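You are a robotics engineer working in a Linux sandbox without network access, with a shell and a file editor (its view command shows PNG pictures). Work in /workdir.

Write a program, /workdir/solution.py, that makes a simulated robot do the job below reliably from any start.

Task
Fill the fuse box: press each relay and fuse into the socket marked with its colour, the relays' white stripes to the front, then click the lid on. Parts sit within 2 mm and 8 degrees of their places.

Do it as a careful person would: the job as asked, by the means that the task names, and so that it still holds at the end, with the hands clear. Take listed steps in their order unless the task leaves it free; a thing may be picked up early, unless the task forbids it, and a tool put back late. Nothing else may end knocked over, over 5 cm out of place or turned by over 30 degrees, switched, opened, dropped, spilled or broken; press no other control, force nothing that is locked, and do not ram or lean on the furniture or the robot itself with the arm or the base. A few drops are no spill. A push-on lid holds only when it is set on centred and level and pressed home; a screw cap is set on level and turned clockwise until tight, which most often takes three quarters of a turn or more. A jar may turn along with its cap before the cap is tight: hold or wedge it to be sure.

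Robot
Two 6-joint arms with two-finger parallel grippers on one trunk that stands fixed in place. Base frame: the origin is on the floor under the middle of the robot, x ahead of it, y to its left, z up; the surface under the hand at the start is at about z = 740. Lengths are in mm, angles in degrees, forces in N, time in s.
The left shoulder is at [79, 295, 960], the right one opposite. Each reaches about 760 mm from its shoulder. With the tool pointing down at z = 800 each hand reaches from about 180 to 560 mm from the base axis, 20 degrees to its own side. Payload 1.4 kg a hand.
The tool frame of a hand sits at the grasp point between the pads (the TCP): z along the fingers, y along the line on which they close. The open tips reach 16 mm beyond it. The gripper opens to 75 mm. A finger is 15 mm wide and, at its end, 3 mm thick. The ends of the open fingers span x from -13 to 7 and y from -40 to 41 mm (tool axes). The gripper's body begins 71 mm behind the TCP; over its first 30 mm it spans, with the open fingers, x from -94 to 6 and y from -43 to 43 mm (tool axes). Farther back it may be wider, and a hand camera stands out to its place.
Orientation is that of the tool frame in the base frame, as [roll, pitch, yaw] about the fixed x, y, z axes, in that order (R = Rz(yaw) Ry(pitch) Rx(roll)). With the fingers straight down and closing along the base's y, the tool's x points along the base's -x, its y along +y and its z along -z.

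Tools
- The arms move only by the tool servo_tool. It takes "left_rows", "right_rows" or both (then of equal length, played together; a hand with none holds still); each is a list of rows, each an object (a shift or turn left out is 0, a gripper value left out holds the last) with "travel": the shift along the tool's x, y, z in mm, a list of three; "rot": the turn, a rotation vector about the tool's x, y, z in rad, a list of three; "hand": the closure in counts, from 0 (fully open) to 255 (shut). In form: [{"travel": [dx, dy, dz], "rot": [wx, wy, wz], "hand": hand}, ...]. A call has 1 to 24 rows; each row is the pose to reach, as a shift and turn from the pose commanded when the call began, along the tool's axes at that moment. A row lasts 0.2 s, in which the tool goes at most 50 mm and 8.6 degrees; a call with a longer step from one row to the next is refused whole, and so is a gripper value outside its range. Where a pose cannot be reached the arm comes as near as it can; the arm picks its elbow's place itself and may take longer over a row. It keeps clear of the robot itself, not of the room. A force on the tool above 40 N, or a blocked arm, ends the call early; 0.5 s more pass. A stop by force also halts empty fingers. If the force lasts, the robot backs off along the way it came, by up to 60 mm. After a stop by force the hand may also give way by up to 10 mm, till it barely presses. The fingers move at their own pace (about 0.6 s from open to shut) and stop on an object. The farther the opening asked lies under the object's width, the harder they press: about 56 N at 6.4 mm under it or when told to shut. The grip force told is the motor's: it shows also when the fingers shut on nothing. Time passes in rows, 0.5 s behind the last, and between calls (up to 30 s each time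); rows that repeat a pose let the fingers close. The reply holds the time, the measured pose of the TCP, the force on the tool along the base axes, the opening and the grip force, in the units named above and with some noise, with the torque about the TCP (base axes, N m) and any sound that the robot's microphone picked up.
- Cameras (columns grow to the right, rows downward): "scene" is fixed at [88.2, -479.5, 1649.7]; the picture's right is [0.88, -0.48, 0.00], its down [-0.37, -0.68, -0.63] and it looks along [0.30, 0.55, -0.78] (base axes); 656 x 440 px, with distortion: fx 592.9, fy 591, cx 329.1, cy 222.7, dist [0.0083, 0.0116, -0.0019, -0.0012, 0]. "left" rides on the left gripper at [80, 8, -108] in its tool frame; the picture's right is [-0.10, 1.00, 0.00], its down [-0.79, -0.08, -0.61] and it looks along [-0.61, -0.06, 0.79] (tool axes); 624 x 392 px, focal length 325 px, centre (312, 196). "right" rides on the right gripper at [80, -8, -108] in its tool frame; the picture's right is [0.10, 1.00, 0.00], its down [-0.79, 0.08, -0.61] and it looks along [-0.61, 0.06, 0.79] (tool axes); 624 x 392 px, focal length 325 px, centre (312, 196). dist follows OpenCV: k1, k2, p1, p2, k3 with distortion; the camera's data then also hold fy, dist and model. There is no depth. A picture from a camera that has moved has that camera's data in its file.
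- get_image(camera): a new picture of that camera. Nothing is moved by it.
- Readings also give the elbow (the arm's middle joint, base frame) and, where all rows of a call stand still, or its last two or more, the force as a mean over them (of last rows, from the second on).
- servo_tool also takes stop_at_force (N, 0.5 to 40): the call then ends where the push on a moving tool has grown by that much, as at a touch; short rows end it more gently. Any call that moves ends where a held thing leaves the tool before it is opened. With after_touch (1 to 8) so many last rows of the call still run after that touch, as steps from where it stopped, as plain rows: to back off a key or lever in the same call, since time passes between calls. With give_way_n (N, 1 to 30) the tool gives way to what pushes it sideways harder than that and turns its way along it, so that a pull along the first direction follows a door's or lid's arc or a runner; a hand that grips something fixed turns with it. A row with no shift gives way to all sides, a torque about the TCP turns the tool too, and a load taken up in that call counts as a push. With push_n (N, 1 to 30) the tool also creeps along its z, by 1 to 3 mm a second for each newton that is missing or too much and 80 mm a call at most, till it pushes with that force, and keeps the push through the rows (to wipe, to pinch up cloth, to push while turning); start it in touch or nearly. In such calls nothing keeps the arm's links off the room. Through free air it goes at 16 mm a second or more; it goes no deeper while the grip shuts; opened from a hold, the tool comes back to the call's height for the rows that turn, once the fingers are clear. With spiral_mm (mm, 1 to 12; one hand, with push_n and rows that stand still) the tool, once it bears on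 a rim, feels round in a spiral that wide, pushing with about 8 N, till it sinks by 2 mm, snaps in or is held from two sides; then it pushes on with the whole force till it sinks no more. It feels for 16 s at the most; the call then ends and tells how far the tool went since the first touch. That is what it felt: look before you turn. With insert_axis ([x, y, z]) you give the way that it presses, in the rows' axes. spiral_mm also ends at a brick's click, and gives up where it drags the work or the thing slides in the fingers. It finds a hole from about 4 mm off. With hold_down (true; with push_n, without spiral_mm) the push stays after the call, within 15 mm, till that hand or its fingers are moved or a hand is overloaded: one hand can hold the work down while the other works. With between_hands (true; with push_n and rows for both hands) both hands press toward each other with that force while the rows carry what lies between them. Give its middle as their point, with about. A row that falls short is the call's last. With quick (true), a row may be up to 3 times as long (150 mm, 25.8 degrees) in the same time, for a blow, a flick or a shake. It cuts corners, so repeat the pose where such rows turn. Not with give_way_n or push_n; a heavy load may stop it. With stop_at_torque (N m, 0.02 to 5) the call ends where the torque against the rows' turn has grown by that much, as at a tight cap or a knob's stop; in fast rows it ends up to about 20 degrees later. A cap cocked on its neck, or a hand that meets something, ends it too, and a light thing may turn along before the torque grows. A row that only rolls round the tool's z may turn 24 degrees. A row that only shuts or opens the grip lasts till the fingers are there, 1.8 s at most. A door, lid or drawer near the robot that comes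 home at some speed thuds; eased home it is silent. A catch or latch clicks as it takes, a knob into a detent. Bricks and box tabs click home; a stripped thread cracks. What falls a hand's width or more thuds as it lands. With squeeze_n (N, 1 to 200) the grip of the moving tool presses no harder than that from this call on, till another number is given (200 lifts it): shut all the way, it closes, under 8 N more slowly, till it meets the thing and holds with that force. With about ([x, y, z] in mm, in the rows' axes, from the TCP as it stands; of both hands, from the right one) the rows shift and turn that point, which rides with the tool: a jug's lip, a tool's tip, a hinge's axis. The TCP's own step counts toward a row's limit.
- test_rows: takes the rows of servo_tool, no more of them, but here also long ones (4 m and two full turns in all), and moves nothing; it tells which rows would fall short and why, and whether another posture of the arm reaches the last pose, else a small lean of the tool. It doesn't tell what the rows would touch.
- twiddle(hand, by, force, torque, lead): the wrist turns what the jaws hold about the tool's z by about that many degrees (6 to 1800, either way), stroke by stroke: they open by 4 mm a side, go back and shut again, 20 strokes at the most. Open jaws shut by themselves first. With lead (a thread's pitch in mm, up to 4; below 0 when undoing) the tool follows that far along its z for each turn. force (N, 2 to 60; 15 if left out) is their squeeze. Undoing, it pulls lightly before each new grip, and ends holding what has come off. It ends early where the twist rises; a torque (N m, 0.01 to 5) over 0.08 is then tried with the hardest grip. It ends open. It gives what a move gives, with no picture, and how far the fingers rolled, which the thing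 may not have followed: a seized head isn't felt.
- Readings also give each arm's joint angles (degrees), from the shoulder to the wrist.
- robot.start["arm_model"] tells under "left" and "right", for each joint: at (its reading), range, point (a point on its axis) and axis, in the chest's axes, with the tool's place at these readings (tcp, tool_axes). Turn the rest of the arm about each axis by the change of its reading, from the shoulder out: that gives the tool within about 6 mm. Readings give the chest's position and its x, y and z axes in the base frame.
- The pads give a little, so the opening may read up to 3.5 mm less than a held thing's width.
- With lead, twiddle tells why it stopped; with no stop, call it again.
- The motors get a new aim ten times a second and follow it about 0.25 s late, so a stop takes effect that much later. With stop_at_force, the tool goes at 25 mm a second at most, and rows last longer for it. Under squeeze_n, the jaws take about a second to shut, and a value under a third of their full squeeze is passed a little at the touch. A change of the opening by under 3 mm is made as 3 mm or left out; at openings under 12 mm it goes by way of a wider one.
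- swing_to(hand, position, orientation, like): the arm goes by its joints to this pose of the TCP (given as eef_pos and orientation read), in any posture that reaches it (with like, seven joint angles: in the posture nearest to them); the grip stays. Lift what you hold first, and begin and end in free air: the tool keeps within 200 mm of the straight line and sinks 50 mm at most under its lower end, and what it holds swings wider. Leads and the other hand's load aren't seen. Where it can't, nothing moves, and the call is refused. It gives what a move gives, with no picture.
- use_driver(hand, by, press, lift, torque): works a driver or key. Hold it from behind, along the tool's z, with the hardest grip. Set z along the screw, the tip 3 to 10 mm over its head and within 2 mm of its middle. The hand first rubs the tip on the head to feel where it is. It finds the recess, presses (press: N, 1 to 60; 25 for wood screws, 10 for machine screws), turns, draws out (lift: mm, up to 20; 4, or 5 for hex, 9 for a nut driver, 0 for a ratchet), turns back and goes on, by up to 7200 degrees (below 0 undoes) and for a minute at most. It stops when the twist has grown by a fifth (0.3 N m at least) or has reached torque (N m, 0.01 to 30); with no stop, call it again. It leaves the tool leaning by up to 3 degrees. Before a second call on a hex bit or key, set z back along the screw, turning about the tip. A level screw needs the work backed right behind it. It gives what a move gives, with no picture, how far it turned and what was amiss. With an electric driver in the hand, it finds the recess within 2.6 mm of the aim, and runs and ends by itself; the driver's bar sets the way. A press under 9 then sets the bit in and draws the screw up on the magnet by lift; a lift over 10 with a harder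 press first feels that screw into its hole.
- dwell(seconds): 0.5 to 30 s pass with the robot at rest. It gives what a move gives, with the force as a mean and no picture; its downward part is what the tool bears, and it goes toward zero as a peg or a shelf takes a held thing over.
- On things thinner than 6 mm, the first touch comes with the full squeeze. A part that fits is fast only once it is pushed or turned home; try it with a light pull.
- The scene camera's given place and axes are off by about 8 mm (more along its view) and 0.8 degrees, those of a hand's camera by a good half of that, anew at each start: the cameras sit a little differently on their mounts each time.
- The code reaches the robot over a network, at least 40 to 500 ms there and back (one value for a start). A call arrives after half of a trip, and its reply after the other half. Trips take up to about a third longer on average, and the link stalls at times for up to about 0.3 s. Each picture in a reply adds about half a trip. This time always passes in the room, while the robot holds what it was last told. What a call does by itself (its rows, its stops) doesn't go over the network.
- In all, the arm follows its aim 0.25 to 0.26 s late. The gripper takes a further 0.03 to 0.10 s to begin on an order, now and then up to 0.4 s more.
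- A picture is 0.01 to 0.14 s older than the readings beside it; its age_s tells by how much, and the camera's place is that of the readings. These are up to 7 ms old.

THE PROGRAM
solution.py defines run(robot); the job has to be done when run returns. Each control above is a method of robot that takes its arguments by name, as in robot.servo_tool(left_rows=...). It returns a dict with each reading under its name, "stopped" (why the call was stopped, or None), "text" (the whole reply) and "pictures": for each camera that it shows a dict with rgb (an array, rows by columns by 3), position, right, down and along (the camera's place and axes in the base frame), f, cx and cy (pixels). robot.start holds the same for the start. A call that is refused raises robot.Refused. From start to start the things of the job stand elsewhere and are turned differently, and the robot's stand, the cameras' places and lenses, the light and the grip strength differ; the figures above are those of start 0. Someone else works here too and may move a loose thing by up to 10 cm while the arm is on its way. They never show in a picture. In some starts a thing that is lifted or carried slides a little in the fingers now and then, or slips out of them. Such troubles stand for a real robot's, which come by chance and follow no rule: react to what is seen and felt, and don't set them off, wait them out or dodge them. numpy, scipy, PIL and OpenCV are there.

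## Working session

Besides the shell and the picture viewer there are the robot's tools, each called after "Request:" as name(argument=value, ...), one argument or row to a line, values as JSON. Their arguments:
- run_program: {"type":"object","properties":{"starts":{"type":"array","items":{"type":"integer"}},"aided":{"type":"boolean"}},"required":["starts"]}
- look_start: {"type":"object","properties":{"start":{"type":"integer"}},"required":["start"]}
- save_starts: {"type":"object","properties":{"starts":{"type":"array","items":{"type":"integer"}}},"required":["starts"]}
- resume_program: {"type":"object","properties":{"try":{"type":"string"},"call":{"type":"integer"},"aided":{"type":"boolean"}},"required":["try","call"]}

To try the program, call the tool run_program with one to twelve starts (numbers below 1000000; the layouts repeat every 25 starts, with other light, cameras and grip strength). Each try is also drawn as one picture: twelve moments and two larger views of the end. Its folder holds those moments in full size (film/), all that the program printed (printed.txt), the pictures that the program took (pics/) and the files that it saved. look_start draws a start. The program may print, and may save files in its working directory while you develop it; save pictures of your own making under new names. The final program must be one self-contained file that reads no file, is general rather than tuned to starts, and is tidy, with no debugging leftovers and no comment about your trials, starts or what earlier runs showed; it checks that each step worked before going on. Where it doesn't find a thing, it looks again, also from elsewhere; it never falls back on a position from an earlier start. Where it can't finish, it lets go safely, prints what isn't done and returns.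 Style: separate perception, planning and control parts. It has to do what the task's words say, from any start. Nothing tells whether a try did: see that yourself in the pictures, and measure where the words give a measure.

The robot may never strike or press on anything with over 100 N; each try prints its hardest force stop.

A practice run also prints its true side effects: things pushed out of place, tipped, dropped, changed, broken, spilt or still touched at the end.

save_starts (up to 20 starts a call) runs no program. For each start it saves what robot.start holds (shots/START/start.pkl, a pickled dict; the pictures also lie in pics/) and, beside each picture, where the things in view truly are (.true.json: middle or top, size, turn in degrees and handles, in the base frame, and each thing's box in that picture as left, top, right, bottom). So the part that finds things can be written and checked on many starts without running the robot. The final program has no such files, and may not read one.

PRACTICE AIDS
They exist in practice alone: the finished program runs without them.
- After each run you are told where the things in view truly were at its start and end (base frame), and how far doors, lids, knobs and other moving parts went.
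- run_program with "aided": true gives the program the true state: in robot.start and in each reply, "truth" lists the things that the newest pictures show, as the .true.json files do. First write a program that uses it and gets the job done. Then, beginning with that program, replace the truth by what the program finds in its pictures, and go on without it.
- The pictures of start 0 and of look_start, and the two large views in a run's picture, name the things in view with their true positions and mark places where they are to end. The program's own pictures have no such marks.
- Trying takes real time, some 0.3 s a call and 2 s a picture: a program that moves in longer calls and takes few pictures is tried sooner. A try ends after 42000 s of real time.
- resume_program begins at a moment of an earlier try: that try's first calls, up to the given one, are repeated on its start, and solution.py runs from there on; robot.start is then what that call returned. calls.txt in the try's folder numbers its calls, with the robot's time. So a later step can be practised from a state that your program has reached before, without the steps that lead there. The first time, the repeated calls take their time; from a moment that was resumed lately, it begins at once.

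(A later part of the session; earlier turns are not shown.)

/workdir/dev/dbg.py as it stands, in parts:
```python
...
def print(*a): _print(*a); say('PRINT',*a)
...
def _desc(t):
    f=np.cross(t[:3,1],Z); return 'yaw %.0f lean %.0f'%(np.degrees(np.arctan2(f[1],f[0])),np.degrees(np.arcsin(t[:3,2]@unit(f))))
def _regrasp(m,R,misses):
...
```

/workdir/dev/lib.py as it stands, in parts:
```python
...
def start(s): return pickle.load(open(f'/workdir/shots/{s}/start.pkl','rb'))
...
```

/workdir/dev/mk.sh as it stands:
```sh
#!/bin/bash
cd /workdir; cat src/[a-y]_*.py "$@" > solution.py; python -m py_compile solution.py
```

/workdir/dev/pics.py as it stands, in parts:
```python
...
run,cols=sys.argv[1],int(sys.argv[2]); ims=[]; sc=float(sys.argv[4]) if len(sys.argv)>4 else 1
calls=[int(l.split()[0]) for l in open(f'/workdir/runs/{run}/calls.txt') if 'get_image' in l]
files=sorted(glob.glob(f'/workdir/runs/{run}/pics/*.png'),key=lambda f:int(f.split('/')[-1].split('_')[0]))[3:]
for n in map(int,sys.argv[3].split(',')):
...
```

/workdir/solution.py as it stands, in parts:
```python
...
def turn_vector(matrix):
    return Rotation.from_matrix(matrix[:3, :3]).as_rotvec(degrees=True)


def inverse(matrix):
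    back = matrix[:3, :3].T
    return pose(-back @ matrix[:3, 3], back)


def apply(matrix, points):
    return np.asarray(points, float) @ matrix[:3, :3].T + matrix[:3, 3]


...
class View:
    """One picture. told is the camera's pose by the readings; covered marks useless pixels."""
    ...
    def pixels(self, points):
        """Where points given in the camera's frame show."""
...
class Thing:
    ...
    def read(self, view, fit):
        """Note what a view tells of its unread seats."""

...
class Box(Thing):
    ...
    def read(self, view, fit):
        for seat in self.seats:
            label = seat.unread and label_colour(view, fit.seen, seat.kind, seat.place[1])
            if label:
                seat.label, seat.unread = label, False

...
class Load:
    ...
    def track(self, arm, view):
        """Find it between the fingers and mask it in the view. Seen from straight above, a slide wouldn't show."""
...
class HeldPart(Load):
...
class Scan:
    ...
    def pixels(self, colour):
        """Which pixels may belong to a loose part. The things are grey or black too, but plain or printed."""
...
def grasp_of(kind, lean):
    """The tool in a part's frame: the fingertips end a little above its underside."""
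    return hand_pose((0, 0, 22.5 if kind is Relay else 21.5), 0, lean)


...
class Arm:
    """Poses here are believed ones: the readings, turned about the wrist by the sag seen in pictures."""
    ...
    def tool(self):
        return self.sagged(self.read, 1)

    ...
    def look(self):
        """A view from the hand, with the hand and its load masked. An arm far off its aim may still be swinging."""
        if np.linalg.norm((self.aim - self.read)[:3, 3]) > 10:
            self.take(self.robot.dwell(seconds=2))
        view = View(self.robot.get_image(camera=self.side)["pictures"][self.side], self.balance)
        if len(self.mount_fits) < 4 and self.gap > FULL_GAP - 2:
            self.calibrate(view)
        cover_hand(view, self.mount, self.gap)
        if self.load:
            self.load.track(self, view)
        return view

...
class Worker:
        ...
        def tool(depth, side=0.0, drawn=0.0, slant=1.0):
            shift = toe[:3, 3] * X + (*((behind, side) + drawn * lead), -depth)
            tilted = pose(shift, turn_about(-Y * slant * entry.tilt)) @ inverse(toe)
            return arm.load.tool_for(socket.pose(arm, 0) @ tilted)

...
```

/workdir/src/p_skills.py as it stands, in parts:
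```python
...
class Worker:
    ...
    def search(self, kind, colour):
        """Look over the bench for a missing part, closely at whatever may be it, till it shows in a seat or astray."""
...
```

```bash
cd /workdir && cat dev/lib.py | sed -n '/def overlay/,/def readpose/p'; cat > dev/t110.py <<'E'
import pickle,json,cv2,sys,glob,numpy as np
G={'__name__':'s'}; exec(open('/workdir/solution.py').read(),G); globals().update({k:v for k,v in G.items() if k!='__name__'})
exec(open('/workdir/dev/lib.py').read().split('def overlay')[1].split('def readpose')[0].join(['def overlay','']))
np.set_printoptions(suppress=True,precision=1,linewidth=200)
class R: start=pickle.load(open('/workdir/shots/135/start.pkl','rb'))
arm=Arm(R,'right')
def pic(f):
    p=json.load(open(f'/workdir/runs/041_start135/pics/{f}.json')); p['rgb']=cv2.imread(f'/workdir/runs/041_start135/pics/{f}.png')[...,::-1]; return p
def P6(T): return np.r_[T[:3,3],turn_vector(T)]
for f in ['047_right','050_right','056_right','058_right','061_right','072_right']:
    v=View(pic(f),arm.balance); tool=v.told@inverse(arm.told_mount); print(f,tool[:3,3],'lean',np.degrees(np.arcsin(tool[0,2])))
ims=[]
for f in ['056_right','058_right','061_right','072_right','139_right','244_right']:
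    v=View(pic(f),arm.balance)
    load=HeldPart(Relay,'grey',28.0,inverse(grasp_of(Relay,32))); arm.load=load; arm.gap=27
    fit=load.track(arm,v); print(f,P6(inverse(load.first)@load.grip),'%.2f'%fit.support,fit.count,'%.1f'%fit.strain)
    im=cv2.resize(v.rgb[60:240,220:420],None,fx=3,fy=3,interpolation=cv2.INTER_CUBIC).clip(0,255).astype(np.uint8)[...,::-1].copy()
    raw=im.copy()
    for p,ok in zip(v.pixels(apply(fit.seen,fit.edges.points)),fit.found): cv2.circle(im,tuple(np.round((p-(220,60)+.5)*3-.5).astype(int).tolist()),2,(0,255,0) if ok else (0,0,255),-1)
    ims.append(im)
cv2.imwrite('/workdir/view/a.png',np.vstack([np.hstack(ims[:3]),np.hstack(ims[3:])]))
E
python dev/t110.py
```

```text
def overlay(view,fits,sc=2,crop=None,gamma=1):
    im=(255*(np.clip(view.rgb,0,255)/255)**gamma).astype(np.uint8)[:,:,::-1].copy()
    im=cv2.resize(im,None,fx=sc,fy=sc,interpolation=cv2.INTER_CUBIC)
    cov=cv2.resize(view.covered,None,fx=sc,fy=sc,interpolation=cv2.INTER_NEAREST)
    cs,_=cv2.findContours(cov,cv2.RETR_LIST,cv2.CHAIN_APPROX_NONE); cv2.drawContours(im,cs,-1,(255,128,0),1)
    for f in fits:
        if f is None or not f.count: continue
        px=view.pixels(apply(f.seen,f.edges.points))
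        for p,ok in zip(px,f.found):
            cv2.circle(im,tuple(np.round(((p+.5)*sc-.5)*16).astype(int).tolist()),int(16*max(.7,sc/4)),(0,255,0) if ok else (0,0,255),-1,cv2.LINE_AA,4)
    if crop: im=im[crop[1]*sc:crop[3]*sc,crop[0]*sc:crop[2]*sc]
    return im
def montage(ims,cols,name='a',labels=None):
    h=max(i.shape[0] for i in ims); w=max(i.shape[1] for i in ims)
    ims=[np.pad(i,((0,h-i.shape[0]),(0,w-i.shape[1]),(0,0))) for i in ims]
    for i,l in zip(ims,labels or []): cv2.putText(i,str(l),(4,16),0,.55,(0,255,255),2)
    while len(ims)%cols: ims.append(np.zeros_like(ims[0]))
    cv2.imwrite(f'/workdir/view/{name}.png',np.vstack([np.hstack(ims[i:i+cols]) for i in range(0,len(ims),cols)]))
def readpose(r,side): return pose(r[side+'_eef_pos'],Rotation.from_euler('xyz',r[side+'_orientation'],degrees=True).as_matrix())
047_right [552.4  32.1 873.3] lean 37.41167090404712
050_right [549.6  26.2 836.1] lean 37.46744303160977
056_right [557.1 -74.2 854.1] lean 38.49011965943448
058_right [545.8 -74.7 831.1] lean 48.77668455848053
061_right [554.2 -75.1 817.1] lean 38.83633411515954
072_right [550.6 -73.8 816.1] lean 46.931117956264124
056_right [-1.4 -0.6 -5.2 -0.5  4.   0.4] 0.95 102 3.6
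058_right [-4.  -0.4 -4.3 -0.4  4.4  0. ] 0.98 107 6.5
061_right [-2.4 -0.6 -4.9 -0.5  4.3  0.5] 0.94 102 4.1
072_right [-4.  -0.7 -4.1 -0.7  9.2  0.5] 0.89 89 9.0
139_right [-3.7 -0.5 -3.8 -0.3 14.1  0. ] 0.80 77 19.9
244_right [-1.6 -0.2  4.8 -0.2  3.6  0.5] 0.59 58 2.7
```

View /workdir/view/a.png

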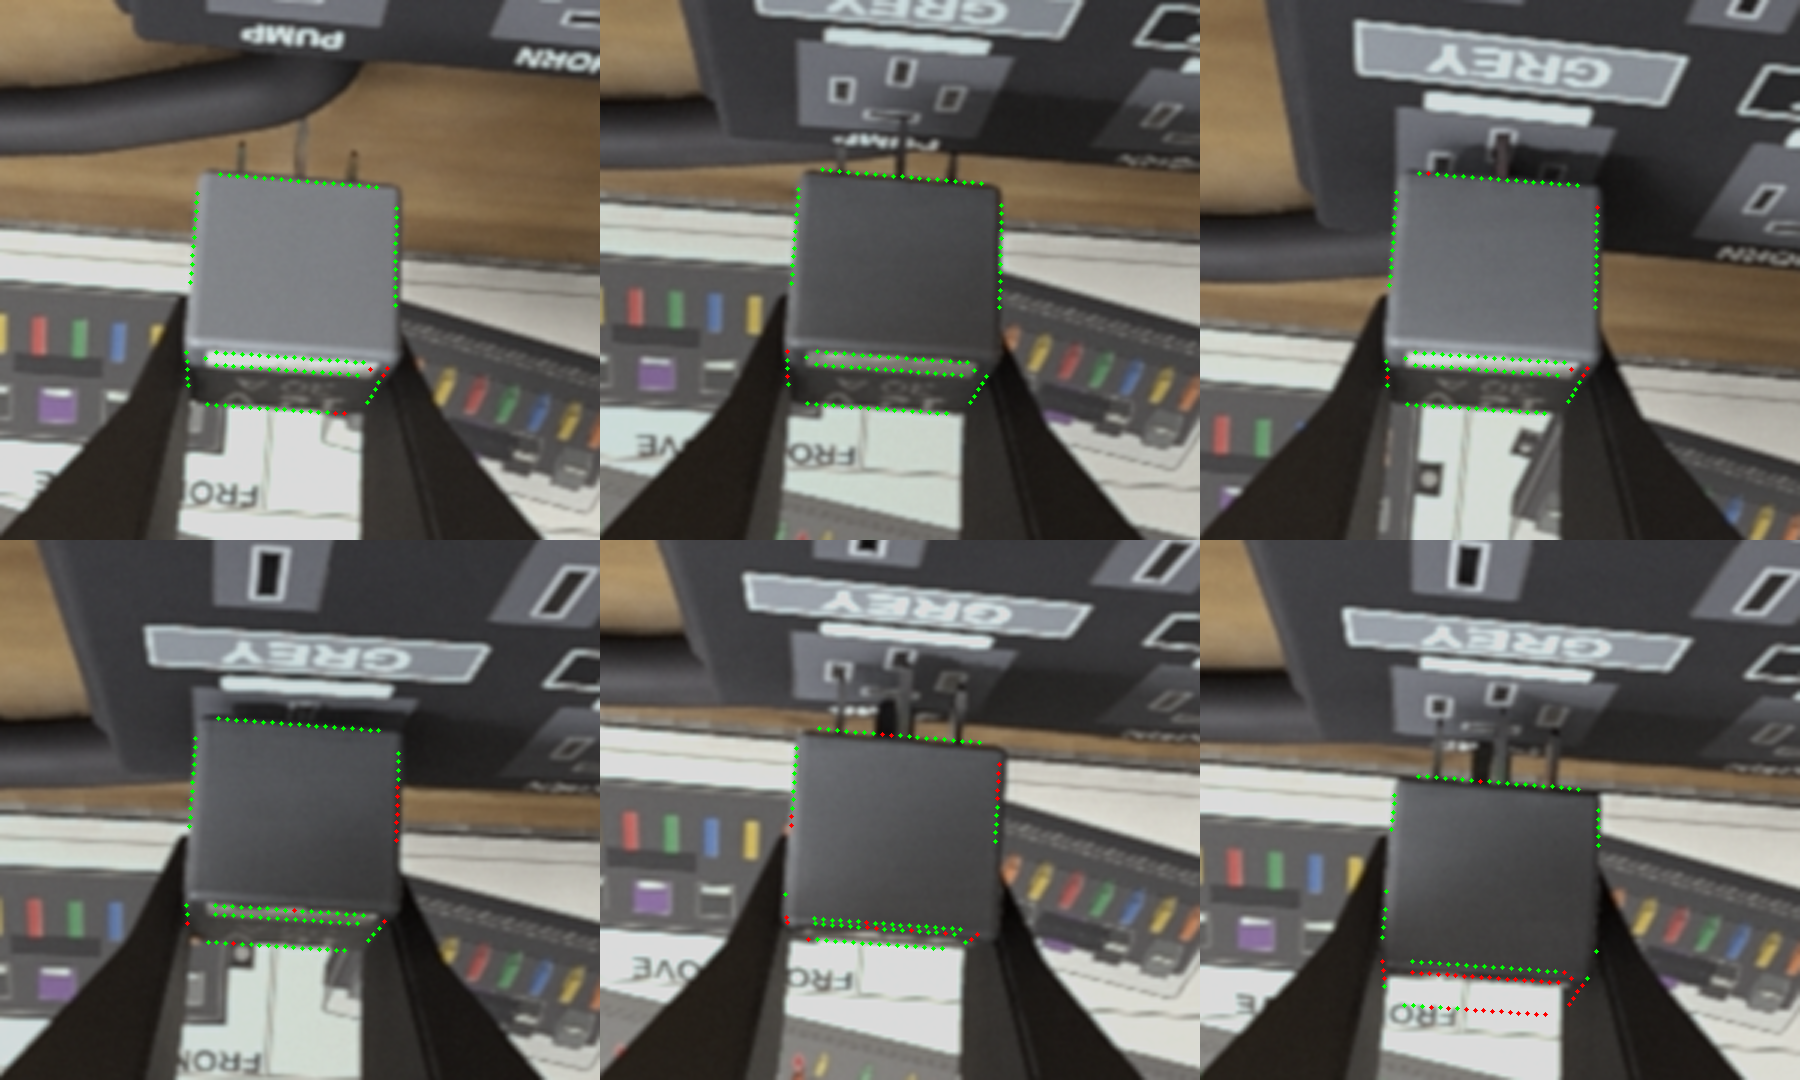

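```bash
cd /workdir && cat > dev/t111.py <<'E'
import glob,re,numpy as np
rows=[]
for f in sorted(glob.glob('/workdir/runs/0[2-4]*/trace.txt')):
    held=None; carry=None; entry=None
    for l in open(f):
        if 'CARRY' in l: carry=l.strip(); 
        if 'REGRASP' in l or ' LID ' in l: carry=None
        m=re.search(r'held \[(.*?)\]',l)
        if m: held=np.array(m.group(1).split(),float)
        if 'ENTRY' in l: entry=l.strip()
        m=re.search(r'pressed (True|False) (.*)',l)
        if m and carry and held is not None and len(held)==6:
            lean=int(re.search(r'lean (-?\d+)',carry).group(1)); F=[float(x) for x in re.findall(r', (-?[\d.]+)\)',m.group(2))]
            rows.append((f.split('/')[-2],'relay' if 'ENTRY relay' in entry else 'fuse',lean,m.group(1)=='True',held,max(F or [0]),entry))
print(len(rows))
for kind in ('relay','fuse'):
  for lo,hi in ((-99,-6),(-6,-4),(-4,-2.5),(-2.5,2.5),(2.5,99)):
    r=[x for x in rows if x[1]==kind and lo<x[4][2]<=hi]; print(kind,(lo,hi),len(r),'failed',sum(not x[3] for x in r))
  for lean in range(8,40,4):
    r=[x for x in rows if x[1]==kind and x[2]==lean]; print('  lean',lean,len(r),'failed',sum(not x[3] for x in r))
for x in rows:
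    if not x[3] or x[4][2]<-4: print(x[0],x[1],x[2],x[3],x[4][[0,2,4]],x[5],x[6].split(']')[-2][2:])
E
python dev/t111.py
```

```text
871
relay (-99, -6) 0 failed 0
relay (-6, -4) 1 failed 0
relay (-4, -2.5) 2 failed 0
relay (-2.5, 2.5) 293 failed 0
relay (2.5, 99) 0 failed 0
  lean 8 0 failed 0
  lean 12 2 failed 0
  lean 16 5 failed 0
  lean 20 36 failed 0
  lean 24 64 failed 0
  lean 28 66 failed 0
  lean 32 45 failed 0
  lean 36 78 failed 0
fuse (-99, -6) 1 failed 0
fuse (-6, -4) 1 failed 0
fuse (-4, -2.5) 5 failed 0
fuse (-2.5, 2.5) 568 failed 110
fuse (2.5, 99) 0 failed 0
  lean 8 1 failed 0
  lean 12 4 failed 0
  lean 16 6 failed 0
  lean 20 136 failed 7
  lean 24 141 failed 6
  lean 28 120 failed 8
  lean 32 143 failed 89
  lean 36 24 failed 0
027_start11 fuse 24 False [ 0.93 -0.1  -1.02] 35.9  1.55 -0.21  7.14  0.43  3.34  0.44
027_start11 fuse 28 False [ 0.4  -0.45 -0.29] 34.8  1.36 -0.1   7.93 -0.07 -0.78  0.02
027_start5 fuse 24 False [ 1.2  -0.88 -0.62] 34.2  0.34 -0.09  6.49 -0.13 -6.02  0.04
028_start2 fuse 32 False [0.72 0.37 0.49] 33.7 -0.24 -0.26  9.79  0.47 -1.2  -0.15
028_start2 fuse 32 False [ 0.36 -0.82  0.14] 31.8  1.17 -0.12  7.69  0.28 -0.13  0.18
028_start2 fuse 32 False [ 0.29 -0.76  0.21] 32.1  1.3  -0.12  7.71 -0.26 -0.1  -0.05
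028_start2 fuse 32 False [ 0.29 -0.74  0.41] 32.7  1.2  -0.13  7.57  0.4  -0.55  0.1 
028_start2 fuse 32 False [ 0.14 -0.66  0.58] 33.0  1.26 -0.12  7.67  0.11 -0.36 -0.17
028_start2 fuse 32 False [ 0.16 -0.64  0.68] 33.6  1.02 -0.05  7.52 -0.07 -1.41 -0.  
028_start2 fuse 32 False [ 0.06 -0.57  0.76] 32.2  0.93 -0.06  7.63 -0.2  -0.96  0.09
028_start2 fuse 32 False [ 0.13 -0.58  0.96] 33.5  1.69 -0.01  9.09 -0.6  -0.13 -0.02
028_start2 fuse 32 False [ 0.02 -0.52  1.07] 36.0  1.26 -0.07  7.96 -0.5  -0.44 -0.24
028_start2 fuse 32 False [ 0.59 -0.35  0.07] 35.1  1.18 -0.16  7.65  0.6  -0.1  -0.02
028_start2 fuse 32 False [ 0.53 -0.29  0.1 ] 32.5  1.07 -0.14  7.64  0.55 -0.44  0.14
028_start2 fuse 32 False [ 0.38 -0.21  0.27] 33.3  1.   -0.09  7.71 -0.02 -0.48 -0.01
028_start2 fuse 32 False [ 0.46 -0.18  0.23] 34.1  1.84 -0.07  9.73 -0.24 -0.06  0.31
028_start2 fuse 32 False [ 0.38 -0.17  0.42] 32.4  1.09 -0.11  7.69  0.33 -0.42 -0.03
028_start2 fuse 32 False [ 0.41 -0.15  0.48] 33.1  1.   -0.1   8.08  0.22 -0.91  0.09
028_start2 fuse 32 False [ 0.31 -0.11  0.55] 32.3  0.82 -0.05  7.66 -0.27 -0.91  0.25
028_start2 fuse 32 False [ 0.36 -0.13  0.81] 33.8  1.22 -0.15  7.67  0.51 -0.09 -0.33
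028_start2 fuse 32 False [ 0.29 -0.07  0.87] 33.8  1.43 -0.06  9.12 -0.27  0.05  0.12
028_start2 fuse 32 False [ 0.09 -0.01  0.99] 35.4  1.44 -0.19  8.67  0.45  3.74 -0.13
028_start2 fuse 32 False [-0.21 -1.06 -0.07] 34.4  2.14 -0.1   7.52  0.52 -0.33  0.14
028_start2 fuse 32 False [-0.37 -0.99  0.08] 35.0  2.13 -0.05  7.26  0.26 -0.5   0.34
028_start2 fuse 32 False [-0.36 -0.95  0.14] 32.5  1.57 -0.03  8.77  0.21 -0.82 -0.01
028_start2 fuse 32 False [-0.42 -0.93  0.3 ] 33.5  1.86 -0.03  8.29 -0.37 -0.65  0.17
028_start2 fuse 32 False [-0.38 -0.95  0.36] 35.5  2.19 -0.16  7.2   0.84 -0.5   0.15
028_start2 fuse 32 False [-0.52 -0.79  0.33] 31.6  1.73  0.02  7.7  -0.28 -1.24  0.14
028_start2 fuse 32 False [-0.6  -0.78  0.57] 31.5  1.73  0.01  8.97 -0.09  1.37 -0.04
028_start2 fuse 32 False [0.58 0.45 0.87] 33.2  0.72 -0.19  7.94  0.26 -0.38  0.15
028_start2 fuse 32 False [0.42 0.48 1.04] 31.5  0.83 -0.28  8.24  0.73  1.13 -0.11
028_start2 fuse 32 False [0.48 0.48 1.09] 36.1  0.64 -0.15  7.97  0.01 -0.11 -0.11
028_start2 fuse 32 False [0.38 0.55 1.19] 33.5  0.66 -0.1   9.2  -0.33 -0.29  0.29
028_start2 fuse 32 False [0.28 0.59 1.29] 32.9  0.87 -0.25  8.39  0.53  1.56  0.09
028_start2 fuse 32 False [0.47 0.57 1.25] 34.1  0.69 -0.21  7.9   0.61 -0.45 -0.06
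028_start2 fuse 32 False [0.45 0.59 1.36] 32.6  0.69 -0.08  8.39 -0.49 -0.91 -0.01
028_start2 fuse 32 False [ 0.46  0.28 -0.28] 32.7  0.8  -0.17  7.52  0.61 -2.39  0.35
028_start2 fuse 32 False [0.3  0.64 1.75] 31.1 -0.02 -0.21  9.57  0.08 -1.23 -0.62
028_start2 fuse 32 False [0.3  0.69 1.73] 34.2  0.7  -0.11  8.37 -0.21 -0.68 -0.28
028_start2 fuse 32 False [ 0.54 -0.46 -0.01] 32.1  1.25 -0.19  7.54  0.79 -0.62  0.22
028_start2 fuse 32 False [ 0.37 -0.41  0.24] 33.2  1.33 -0.12  7.77 -0.04  0.3  -0.2 
028_start2 fuse 32 False [ 0.44 -0.42  0.33] 33.7  1.19 -0.02  7.52 -0.18 -0.9   0.41
028_start2 fuse 32 False [ 0.41 -0.36  0.4 ] 34.6  1.35 -0.09  8.59 -0.06 -0.16  0.17
028_start2 fuse 32 False [ 0.33 -0.32  0.44] 32.9  1.28 -0.09  7.66  0.28 -0.32  0.22
028_start2 fuse 32 False [ 0.37 -0.29  0.54] 32.4  1.06 -0.09  8.51  0.22 -0.66 -0.05
028_start2 fuse 32 False [ 0.26 -0.21  0.61] 32.8  1.13 -0.03  7.64 -0.18 -1.01  0.07
028_start2 fuse 32 False [ 0.18 -0.17  0.79] 33.7  1.16 -0.11  7.73  0.29 -0.24  0.2 
028_start2 fuse 32 False [ 0.18 -0.14  0.89] 32.6  1.67 -0.04  9.31 -0.37 -0.19  0.11
028_start2 fuse 32 False [ 0.13 -0.14  1.2 ] 32.9  1.27 -0.02  7.7  -0.38 -0.46  0.38
028_start2 fuse 32 False [ 0.71 -0.51 -1.71] 32.1  0.57 -0.19  8.12  0.5  -0.44 -0.27
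028_start2 fuse 32 False [ 0.89 -0.59 -1.61] 32.8  0.5  -0.07  7.65  0.17 -2.26  0.52
028_start2 fuse 32 False [ 0.7  -0.51 -1.6 ] 30.4  1.03 -0.23  9.08  0.53  3.52 -0.09
028_start2 fuse 32 False [ 0.5  -0.13  0.43] 36.3  0.31 -0.12  8.23  0.1   0.47  0.1 
028_start2 fuse 32 False [ 0.78 -0.21  0.38] 33.2  0.61 -0.13  9.17 -0.13  0.1   0.14
028_start2 fuse 32 False [ 0.77 -0.19  0.48] 32.6  0.14 -0.11  9.07 -0.03 -0.74  0.09
028_start2 fuse 32 False [ 0.5  -0.35 -1.1 ] 35.6  0.44 -0.16  8.1   0.17 -0.66 -0.31
028_start2 fuse 32 False [ 0.61 -0.06  0.73] 32.8  0.89 -0.12  9.75 -0.01 -0.31  0.19
028_start2 fuse 32 False [ 0.54 -0.07  0.95] 30.9 -0.36 -0.05  9.75 -0.23 -1.29  0.07
028_start2 fuse 32 False [ 0.38 -0.27 -0.71] 34.3  0.47 -0.16  8.07  0.23 -0.63 -0.28
028_start2 fuse 32 False [ 0.89 -0.65  0.1 ] 32.5  0.29 -0.21  8.1   0.49 -0.11  0.08
028_start2 fuse 32 False [ 0.78 -0.6   0.23] 33.8  0.15 -0.17  8.07  0.17 -0.38  0.15
028_start2 fuse 32 False [ 0.76 -0.57  0.28] 32.9  0.1  -0.02  8.08 -0.54 -0.77  0.46
028_start2 fuse 32 False [ 0.63 -0.52  0.42] 32.9  0.41 -0.16  8.55  0.09  1.32 -0.12
028_start2 fuse 32 False [ 0.55 -0.47  0.54] 35.8  0.1  -0.19  8.48  0.48  0.97 -0.04
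028_start2 fuse 32 False [ 0.6  -0.46  0.57] 36.0 -0.73 -0.08 10.02 -0.58 -0.07  0.36
028_start2 fuse 32 False [ 0.56 -0.43  0.64] 31.9  0.2  -0.17  8.44  0.42  0.93 -0.24
028_start2 fuse 32 False [ 0.61 -0.41  0.81] 31.3 -0.22 -0.11  7.91 -0.09 -1.55 -0.13
028_start2 fuse 32 False [ 0.59 -0.4   0.86] 35.4  0.1  -0.1   8.06 -0.06 -0.68  0.18
028_start2 fuse 32 False [ 0.56 -0.75  0.09] 31.1  1.25 -0.16  7.66  0.69 -0.49  0.26
028_start2 fuse 32 False [ 0.38 -0.7   0.31] 33.2  1.32 -0.15  7.88  0.24  0.43 -0.21
028_start2 fuse 32 False [ 0.42 -0.68  0.37] 32.0  1.17 -0.08  7.61  0.1  -0.94  0.35
028_start2 fuse 32 False [ 0.4  -0.69  0.58] 32.0  1.16 -0.12  7.64  0.44 -0.33  0.33
028_start2 fuse 32 False [ 0.32 -0.6   0.71] 32.2  1.06 -0.13  7.59  0.42 -0.95  0.12
028_start2 fuse 32 False [ 0.28 -0.57  0.85] 33.8  1.2  -0.03  7.62  0.05 -0.94  0.13
028_start2 fuse 32 False [ 0.22 -0.49  0.92] 33.6  1.34 -0.09  9.02 -0.08 -0.44  0.64
028_start2 fuse 32 False [ 0.1  -0.51  1.18] 35.6  1.58 -0.16  8.61  0.1   3.66 -0.18
028_start2 fuse 32 False [ 0.78 -0.94 -0.24] 32.5  0.9  -0.13  7.74  0.59 -0.41  0.2 
028_start2 fuse 32 False [ 0.63 -0.88 -0.11] 32.2  1.01 -0.19  8.17  0.25  1.27 -0.02
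028_start2 fuse 32 False [ 0.61 -0.82  0.02] 35.1  0.74 -0.15  7.87  0.09 -0.18 -0.  
028_start2 fuse 32 False [ 0.56 -0.82  0.13] 32.1  0.86 -0.03  8.99 -0.41 -0.11  0.16
028_start2 fuse 32 False [ 0.35 -0.72  0.19] 37.4  1.24 -0.2   8.88  0.19  3.88  0.15
028_start2 fuse 32 False [ 0.51 -0.78  0.32] 34.6  0.63 -0.08  7.68  0.01 -0.94  0.33
028_start2 fuse 32 False [ 0.47 -0.7   0.34] 31.7  0.7  -0.03  7.77 -0.31 -0.92  0.39
028_start2 fuse 32 False [ 0.43 -0.69  0.46] 33.0  0.74 -0.12  7.88 -0.05 -0.11 -0.07
028_start2 fuse 32 False [ 0.32 -0.58  0.59] 35.4  1.33 -0.17  9.02  0.04  4.26 -0.15
028_start2 fuse 32 False [ 0.75 -0.25 -1.6 ] 35.8  0.37 -0.24  8.31  0.54  0.03 -0.13
028_start2 fuse 32 False [ 0.87 -0.31 -1.41] 33.7  0.3  -0.16  7.8   0.23 -1.73  0.64
028_start2 fuse 32 False [0.79 0.03 0.34] 34.0  0.15 -0.11  8.74 -0.34 -0.63  0.15
028_start2 fuse 32 False [ 0.68 -0.23 -1.32] 36.2  0.75 -0.18  9.08 -0.04  3.08  0.1 
028_start2 fuse 32 False [0.72 0.07 0.4 ] 33.7  0.73 -0.2  10.02  0.15 -0.33  0.46
028_start2 fuse 32 False [ 0.8  -0.22 -1.23] 31.0  0.24 -0.17  7.71  0.24 -2.44  0.44
028_start2 fuse 32 False [0.76 0.13 0.68] 33.7  0.2  -0.19  7.94  0.2  -1.02  0.52
028_start3 fuse 28 False [ 1.86 -1.19 -5.  ] 35.5  1.21 -0.49  5.74 -0.49 -1.49 -0.04
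029_start12 relay 28 True [-4.56 -4.41 12.48] 20.0 -4.41 -0.89  3.34  0.75 11.99  0.3 
029_start15 fuse 28 True [-0.1  -6.03  0.15] 15.7  0.64 -0.09  5.71 -0.47 -0.64  0.09
029_start4 fuse 28 False [ 0.81 -0.3   1.36] 33.6  0.7  -0.27  6.17  0.6   2.74 -0.22
029_start4 fuse 28 False [ 0.87  0.61 -1.67] 33.8  0.54 -0.36  7.19  0.65  1.18 -0.15
029_start4 fuse 28 False [ 1.12 -0.43 -0.44] 35.1  0.28 -0.27  4.62  0.56  3.38  0.83
029_start4 fuse 28 False [ 0.23 -0.14  2.74] 33.3  0.48 -0.44  6.11  1.11  3.51  0.31
036_start119 fuse 32 True [ 1.13 -4.48 -2.93] 20.3  0.1  -0.32  8.41 -0.35  0.04  0.28
038_start119 fuse 20 False [-0.57  0.34  3.73] 31.3 -0.55 -0.76  7.74  0.54  4.1  -0.65
038_start119 fuse 20 False [-0.18  0.11  2.96] 33.4 -0.39 -0.63  7.17  0.06  5.03 -0.6 
038_start119 fuse 20 False [-0.22  0.57  1.67] 35.4 -0.77 -0.83  8.38  1.01  3.09 -0.59
038_start123 fuse 20 False [ 0.55 -0.21 -0.72] 31.6  0.94  0.05  6.71 -0.66  2.83  0.29
038_start123 fuse 20 False [ 1.37 -0.33 -3.3 ] 34.3  1.66 -0.04  5.35 -0.66  0.18  0.1 
039_start124 fuse 28 False [ 0.49 -0.07  0.1 ] 34.9  1.06 -0.5   8.27  2.01  4.39  0.82
039_start128 fuse 28 False [ 2.28  0.17 -2.34] 34.7  2.95 -0.68  4.8  -1.03  1.73 -0.15
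039_start130 fuse 24 False [ 0.29 -0.12 -0.55] 33.8  1.17 -0.09  6.38  0.3   3.84 -0.15
040_start110 fuse 20 False [ 2.02 -0.76 -2.96] 33.7  1.9  -0.28  6.05 -0.48  0.03 -0.07
040_start110 fuse 20 False [ 0.15  0.53 -1.07] 36.2  1.16 -0.26  6.45 -0.62  2.79 -0.1 
040_start116 fuse 24 False [-0.13 -0.57  0.66] 35.0 -0.05 -0.28  7.2   0.2   5.06 -0.26
040_start116 fuse 24 False [-0.14 -0.29  1.56] 32.7 -0.44 -0.15  7.97 -0.34  4.39 -0.22
040_start116 fuse 24 False [ 0.48 -0.43  0.94] 31.7 -0.01 -0.43  8.36  0.92  4.63  0.05
```

```bash
cd /workdir && dev/mk.sh dev/dbg.py
```

```text
(no output)
```

Request:
run_program(
  starts=[135,143,145,146],
  aided=true,
)

```text
start 135: the program ran to its end; ended at 742 s after 404 calls; force stops 0; side effects: none; picture: runs/043_start135/film.png
truly, at the start (base frame, mm): grey relay middle [319.0, 270.0, 767.0], turned -61.0 degrees; black relay middle [348.0, 219.0, 767.0], turned -61.0 degrees; purple relay middle [356.0, 324.0, 767.0], turned -61.0 degrees; black relay middle [384.0, 273.0, 767.0], turned -61.0 degrees; grey relay middle [291.0, 321.0, 767.0], turned -61.0 degrees; orange fuse middle [369.0, -134.0, 765.0], turned -85.0 degrees; yellow fuse middle [311.0, -139.0, 765.0], turned -85.0 degrees; blue fuse middle [381.0, -272.0, 765.0], turned -85.0 degrees; green fuse middle [319.0, -231.0, 765.0], turned -85.0 degrees; red fuse middle [377.0, -226.0, 765.0], turned -85.0 degrees; yellow fuse middle [315.0, -185.0, 765.0], turned -85.0 degrees; orange fuse middle [373.0, -180.0, 765.0], turned -85.0 degrees; green fuse middle [323.0, -277.0, 765.0], turned -85.0 degrees; fuse box lid middle [630.0, 350.0, 773.0], turned -75.0 degrees; fuse holder middle [346.0, -205.0, 750.0],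 turned -85.0 degrees; relay holder middle [345.0, 284.0, 750.0], turned -61.0 degrees
truly, at the end (base frame, mm): grey relay middle [552.0, -80.0, 784.0], turned -89.0 degrees; black relay middle [552.0, -30.0, 784.0], turned -90.0 degrees; purple relay middle [552.0, 20.0, 783.0], turned -90.0 degrees; black relay middle [552.0, 70.0, 784.0], turned -90.0 degrees; grey relay middle [552.0, 120.0, 785.0], turned -91.0 degrees; orange fuse middle [498.0, -56.0, 781.0], turned -90.0 degrees; yellow fuse middle [498.0, -26.0, 781.0], turned -90.0 degrees; blue fuse middle [498.0, 66.0, 781.0], turned -90.0 degrees; green fuse middle [498.0, -87.0, 781.0], turned -90.0 degrees; red fuse middle [498.0, 5.0, 781.0], turned -90.0 degrees; yellow fuse middle [498.0, 96.0, 781.0], turned -90.0 degrees; orange fuse middle [498.0, 127.0, 781.0], turned -90.0 degrees; green fuse middle [498.0, 35.0, 781.0], turned -90.0 degrees; fuse box lid middle [520.0, 20.0, 801.0], turned -90.0 degrees; relay holder middle [345.0, 284.0, 750.0], turned -61.0 degrees; fuse holder middle [346.0, -205.0, 750.0], turned -85.0 degrees
All relays and fuses are in and the lid is on.

start 143: the program ran to its end; ended at 599 s after 332 calls; force stops 0; side effects: none; picture: runs/043_start143/film.png
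truly, at the start (base frame, mm): grey relay middle [383.0, 254.0, 767.0], turned -54.0 degrees; black relay middle [417.0, 207.0, 767.0], turned -54.0 degrees; purple relay middle [413.0, 311.0, 767.0], turned -54.0 degrees; black relay middle [447.0, 265.0, 767.0], turned -54.0 degrees; grey relay middle [349.0, 301.0, 767.0], turned -54.0 degrees; orange fuse middle [548.0, -263.0, 765.0], turned -127.0 degrees; yellow fuse middle [502.0, -228.0, 765.0], turned -127.0 degrees; blue fuse middle [464.0, -373.0, 765.0], turned -127.0 degrees; green fuse middle [446.0, -301.0, 765.0], turned -127.0 degrees; red fuse middle [492.0, -336.0, 765.0], turned -127.0 degrees; yellow fuse middle [474.0, -265.0, 765.0], turned -127.0 degrees; orange fuse middle [520.0, -300.0, 765.0], turned -127.0 degrees; green fuse middle [418.0, -338.0, 765.0], turned -127.0 degrees; fuse box lid middle [605.0, 350.0, 773.0], turned -90.0 degrees; relay holder middle [407.0, 271.0, 750.0], turned -54.0 degrees; fuse holder middle [483.0, -301.0, 750.0], turned -127.0 degrees
truly, at the end (base frame, mm): grey relay middle [552.0, -80.0, 783.0], turned -91.0 degrees; black relay middle [552.0, -30.0, 784.0], turned -90.0 degrees; purple relay middle [552.0, 20.0, 783.0], turned -90.0 degrees; black relay middle [552.0, 70.0, 784.0], turned -90.0 degrees; grey relay middle [552.0, 120.0, 783.0], turned -90.0 degrees; orange fuse middle [498.0, 127.0, 781.0], turned -90.0 degrees; yellow fuse middle [498.0, 96.0, 781.0], turned -90.0 degrees; blue fuse middle [498.0, 66.0, 781.0], turned -90.0 degrees; green fuse middle [498.0, 35.0, 781.0], turned -90.0 degrees; red fuse middle [498.0, 5.0, 781.0], turned -90.0 degrees; yellow fuse middle [498.0, -26.0, 781.0], turned -90.0 degrees; orange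 fuse middle [498.0, -56.0, 781.0], turned -90.0 degrees; green fuse middle [498.0, -87.0, 781.0], turned -90.0 degrees; fuse box lid middle [520.0, 20.0, 801.0], turned -90.0 degrees; relay holder middle [407.0, 271.0, 750.0], turned -54.0 degrees; fuse holder middle [482.0, -301.0, 750.0], turned -127.0 degrees
All relays and fuses are in and the lid is on.

start 145: the program ran to its end; ended at 946 s after 426 calls; force stops 1, the hardest at 40 N; side effects: none; picture: runs/043_start145/film.png
truly, at the start (base frame, mm): grey relay middle [423.0, 257.0, 767.0], turned -62.0 degrees; black relay middle [450.0, 205.0, 767.0], turned -62.0 degrees; purple relay middle [461.0, 309.0, 767.0], turned -62.0 degrees; black relay middle [487.0, 258.0, 767.0], turned -62.0 degrees; grey relay middle [396.0, 308.0, 767.0], turned -62.0 degrees; orange fuse middle [607.0, -234.0, 765.0], turned -92.0 degrees; yellow fuse middle [483.0, -224.0, 744.0], turned 29.0 degrees; blue fuse middle [603.0, -372.0, 765.0], turned -92.0 degrees; green fuse middle [546.0, -325.0, 765.0], turned -92.0 degrees; red fuse middle [604.0, -326.0, 765.0], turned -92.0 degrees; yellow fuse middle [548.0, -279.0, 765.0], turned -92.0 degrees; orange fuse middle [606.0, -280.0, 765.0], turned -92.0 degrees; green fuse middle [545.0, -370.0, 765.0], turned -92.0 degrees; fuse box lid middle [627.0, 308.0, 773.0], turned -91.0 degrees; relay holder middle [448.0, 270.0, 750.0], turned -62.0 degrees; scrap tray middle [405.0, -770.0, 754.0], turned -90.0 degrees
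truly, at the end (base frame, mm): grey relay middle [552.0, 120.0, 783.0], turned -90.0 degrees; black relay middle [552.0, -30.0, 784.0], turned -90.0 degrees; purple relay middle [552.0, 20.0, 784.0], turned -90.0 degrees; black relay middle [552.0, 70.0, 783.0], turned -90.0 degrees; grey relay middle [552.0, -80.0, 784.0], turned -90.0 degrees; orange fuse middle [498.0, 127.0, 781.0], turned -90.0 degrees; yellow fuse middle [498.0, 96.0, 781.0], turned -90.0 degrees; blue fuse middle [498.0, 66.0, 781.0], turned -90.0 degrees; green fuse middle [498.0, 35.0, 781.0], turned -90.0 degrees; red fuse middle [498.0, 5.0, 781.0], turned -90.0 degrees; yellow fuse middle [498.0, -26.0, 781.0], turned -90.0 degrees; orange fuse middle [498.0, -56.0, 781.0], turned -90.0 degrees; green fuse middle [498.0, -87.0, 781.0], turned -90.0 degrees; fuse box lid middle [520.0, 20.0, 801.0], turned -90.0 degrees; relay holder middle [448.0, 270.0, 750.0], turned -62.0 degrees; fuse holder middle [576.0, -302.0, 750.0], turned -92.0 degrees
All relays and fuses are in and the lid is on.

start 146: the program ran to its end; ended at 600 s after 346 calls; force stops 0; side effects: none; picture: runs/043_start146/film.png
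truly, at the start (base frame, mm): grey relay middle [412.0, 208.0, 767.0], turned -73.0 degrees; black relay middle [429.0, 153.0, 767.0], turned -73.0 degrees; purple relay middle [458.0, 253.0, 767.0], turned -73.0 degrees; black relay middle [476.0, 198.0, 767.0], turned -73.0 degrees; grey relay middle [394.0, 264.0, 767.0], turned -73.0 degrees; orange fuse middle [391.0, -237.0, 765.0], turned -55.0 degrees; yellow fuse middle [343.0, -270.0, 765.0], turned -55.0 degrees; blue fuse middle [470.0, -350.0, 765.0], turned -55.0 degrees; green fuse middle [396.0, -345.0, 765.0], turned -55.0 degrees; red fuse middle [444.0, -312.0, 765.0], turned -55.0 degrees; yellow fuse middle [370.0, -308.0, 765.0], turned -55.0 degrees; orange fuse middle [417.0, -274.0, 765.0], turned -55.0 degrees; green fuse middle [422.0, -383.0, 765.0], turned -55.0 degrees; fuse box lid middle [620.0, 287.0, 773.0], turned -91.0 degrees; fuse holder middle [407.0, -310.0, 750.0], turned -55.0 degrees; relay holder middle [439.0, 217.0, 750.0], turned -73.0 degrees
truly, at the end (base frame, mm): grey relay middle [552.0, 70.0, 784.0], turned -91.0 degrees; black relay middle [552.0, -80.0, 784.0], turned -90.0 degrees; purple relay middle [552.0, -30.0, 784.0], turned -90.0 degrees; black relay middle [552.0, 20.0, 784.0], turned -90.0 degrees; grey relay middle [552.0, -130.0, 784.0], turned -90.0 degrees; orange fuse middle [498.0, -106.0, 781.0], turned -90.0 degrees; yellow fuse middle [498.0, 46.0, 781.0], turned -90.0 degrees; blue fuse middle [498.0, 16.0, 781.0], turned -90.0 degrees; green fuse middle [498.0, -15.0, 781.0], turned -90.0 degrees; red fuse middle [498.0, -45.0, 781.0], turned -90.0 degrees; yellow fuse middle [498.0, -76.0, 781.0], turned -90.0 degrees; orange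 fuse middle [498.0, 77.0, 781.0], turned -90.0 degrees; green fuse middle [498.0, -137.0, 781.0], turned -90.0 degrees; fuse box lid middle [520.0, -30.0, 801.0], turned -90.0 degrees; fuse holder middle [407.0, -310.0, 750.0], turned -55.0 degrees; relay holder middle [439.0, 217.0, 750.0], turned -73.0 degrees
All relays and fuses are in and the lid is on.
```

```bash
cd /workdir && cp keep/solution041.py solution.py && cat > dev/t112.py <<'E'
import pickle,json,cv2,sys,glob,numpy as np
G={'__name__':'s'}; exec(open('/workdir/keep/solution041.py').read(),G); globals().update({k:v for k,v in G.items() if k!='__name__'})
np.set_printoptions(suppress=True,precision=1,linewidth=200)
class R: start=pickle.load(open('/workdir/shots/135/start.pkl','rb'))
arm=Arm(R,'right'); run='041_start135'
calls=[int(l.split()[0]) for l in open(f'/workdir/runs/{run}/calls.txt') if 'get_image' in l]
files=sorted(glob.glob(f'/workdir/runs/{run}/pics/*.png'),key=lambda f:int(f.split('/')[-1].split('_')[0]))[3:]
def pic(f):
    p=json.load(open(f[:-3]+'json')); p['rgb']=cv2.imread(f)[...,::-1]; return p
def P6(T): return np.r_[T[:3,3],turn_vector(T)]
ims=[]
for c in [44,46,48,57,59,68,70,81, 165,169,174,176,178,186,188,196]:
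    v=View(pic(files[calls.index(c)]),arm.balance); tool=v.told@inverse(arm.told_mount)
    load=HeldPart(Relay,'grey',28.0,inverse(grasp_of(Relay,36))); arm.load=load; arm.gap=27
    fit=load.track(arm,v); print(c,tool[:3,3],'lean %.0f'%np.degrees(np.arcsin(tool[0,2])),P6(inverse(load.first)@load.grip),'%.2f'%fit.support,fit.count,'clear %.1f'%load.clearance)
    im=cv2.resize(v.rgb[50:230,230:410],None,fx=2.4,fy=2.4,interpolation=cv2.INTER_CUBIC).clip(0,255).astype(np.uint8)[...,::-1].copy()
    im=np.ascontiguousarray(im[::-1,::-1]); cv2.putText(im,str(c),(4,20),0,.7,(0,255,255),2); ims.append(im)
cv2.imwrite('/workdir/view/a.png',np.vstack([np.hstack(ims[i:i+4]) for i in range(0,16,4)]))
E
python dev/t112.py; grep -n "REPLY" runs/043_start145/trace.txt | grep -v "snap" | cut -c1-260 | head; grep -n -B6 -A3 "40 N\|force" runs/043_start145/trace.txt | cut -c1-200 | head -30
```

```text
44 [557.1 -74.2 854.1] lean 38 [ 0.5 -0.6 -5.2 -0.5  0.1  0.4] 0.94 101 clear 11.0
46 [545.8 -74.7 831.1] lean 49 [-2.2 -0.4 -4.5 -0.4  0.5 -0. ] 0.97 106 clear 10.3
48 [554.2 -75.1 817.1] lean 39 [-0.5 -0.6 -5.  -0.5  0.4  0.5] 0.95 103 clear 10.7
57 [550.6 -73.8 816.1] lean 47 [-2.2 -0.7 -4.3 -0.7  5.3  0.5] 0.87 87 clear 10.6
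59 [548.7 -74.1 816.8] lean 52 [-3.2 -0.2 -4.4 -0.6 10.5  0.2] 0.88 88 clear 11.3
68 [548.9 -73.8 819.1] lean 46 [-1.  -0.5 -5.8 -0.3  3.6  0.5] 0.85 89 clear 11.8
70 [549.  -74.  817.9] lean 46 [-0.7 -0.5 -6.1 -0.1  3.1  0.3] 0.87 94 clear 12.1
81 [549.  -73.2 819.2] lean 45 [-0.5 -0.6 -6.1 -0.3  1.9  0.4] 0.88 94 clear 12.0
165 [553.2  24.9 857.5] lean 46 [0. 0. 0. 0. 0. 0.] 0.49 53 clear 5.7
169 [553.   24.7 844.1] lean 37 [0. 0. 0. 0. 0. 0.] 0.51 58 clear 5.7
174 [554.7 -76.6 840.5] lean 37 [-0.7 -0.1  0.2  0.7  4.2  0.1] 0.87 83 clear 5.9
176 [543.3 -73.  826.7] lean 52 [ 0.3 -0.1 -0.1  0.6  4.4 -0.1] 0.93 89 clear 6.1
178 [549.5 -75.6 813.9] lean 43 [-1.2 -0.3  0.2  0.3  4.2  0.3] 0.86 82 clear 5.9
186 [543.1 -74.5 819.7] lean 52 [-2.1 -0.3  0.7 -0.1  5.1  0.1] 0.89 85 clear 5.6
188 [549.7 -75.9 812.3] lean 47 [-2.7 -0.5  1.5 -0.4  8.4  0.2] 0.83 78 clear 5.2
196 [546.5 -74.6 818.3] lean 50 [-2.7 -0.3  1.7 -0.2  9.   0.1] 0.69 66 clear 5.1
26:[29 90s] REPLY ['stopped in row 1 (right hand): the force on the tool passed its limit at 40 N (the readings are from after the stop); the commanded pose is now the measured one']
20-[18 45s]   identify [ 481.43 -231.04  740.  ] [ 472.88 -232.58  745.29    0.      0.     28.73]
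21-[18 45s] STRAY yellow fuse (array([ 472.88, -232.58,  745.29,    0.  ,    0.  ,   28.73]), 'pins', array([-0.48,  0.88, -0.  ])) [([483.0, -224.0, 744.0], 29.0, 90)]
22-[18 45s] REGRASP ('right', 30.0, 'yaw 119 lean -7', 'leeway 16.5', '->', (array([ 370. , -161. ,  744.5]), array([-0., -1., -0.]), 'yaw -90 lean -7'), '-4.2')
23-[20 67s]   see yellow fuse right [ 473.9  -226.88  738.57   -0.     -0.     30.08] sup 0.81 54 sag [-0.83  4.16]
24-[22 70s]   see yellow fuse right [ 475.75 -229.38  743.5     0.      0.     29.69] sup 0.80 70 sag [-1.1   3.96]
25-[24 74s]   took [-0.77  0.58 -1.1   0.15 -0.25 -0.07] gap 28.6
26:[29 90s] REPLY ['stopped in row 1 (right hand): the force on the tool passed its limit at 40 N (the readings are from after the stop); the commanded pose is now the measured one']
27-[34 102s]   identify [ 370.97 -147.13  740.  ] [ 370.44 -149.62  744.88    0.      0.    179.54]
28-[34 102s] STRAY yellow fuse (array([ 370.44, -149.62,  744.88,    0.  ,    0.  ,  179.54]), 'pins', array([-0.01, -1.  , -0.  ])) [([382.0, -154.0, 744.0], 88.0, 90)]
29-[34 102s] REGRASP ('left', 30.0, 'yaw -90 lean 45', 'leeway 6.6', '->', 'fuse place 4 of the fuse box', '7.8')
```

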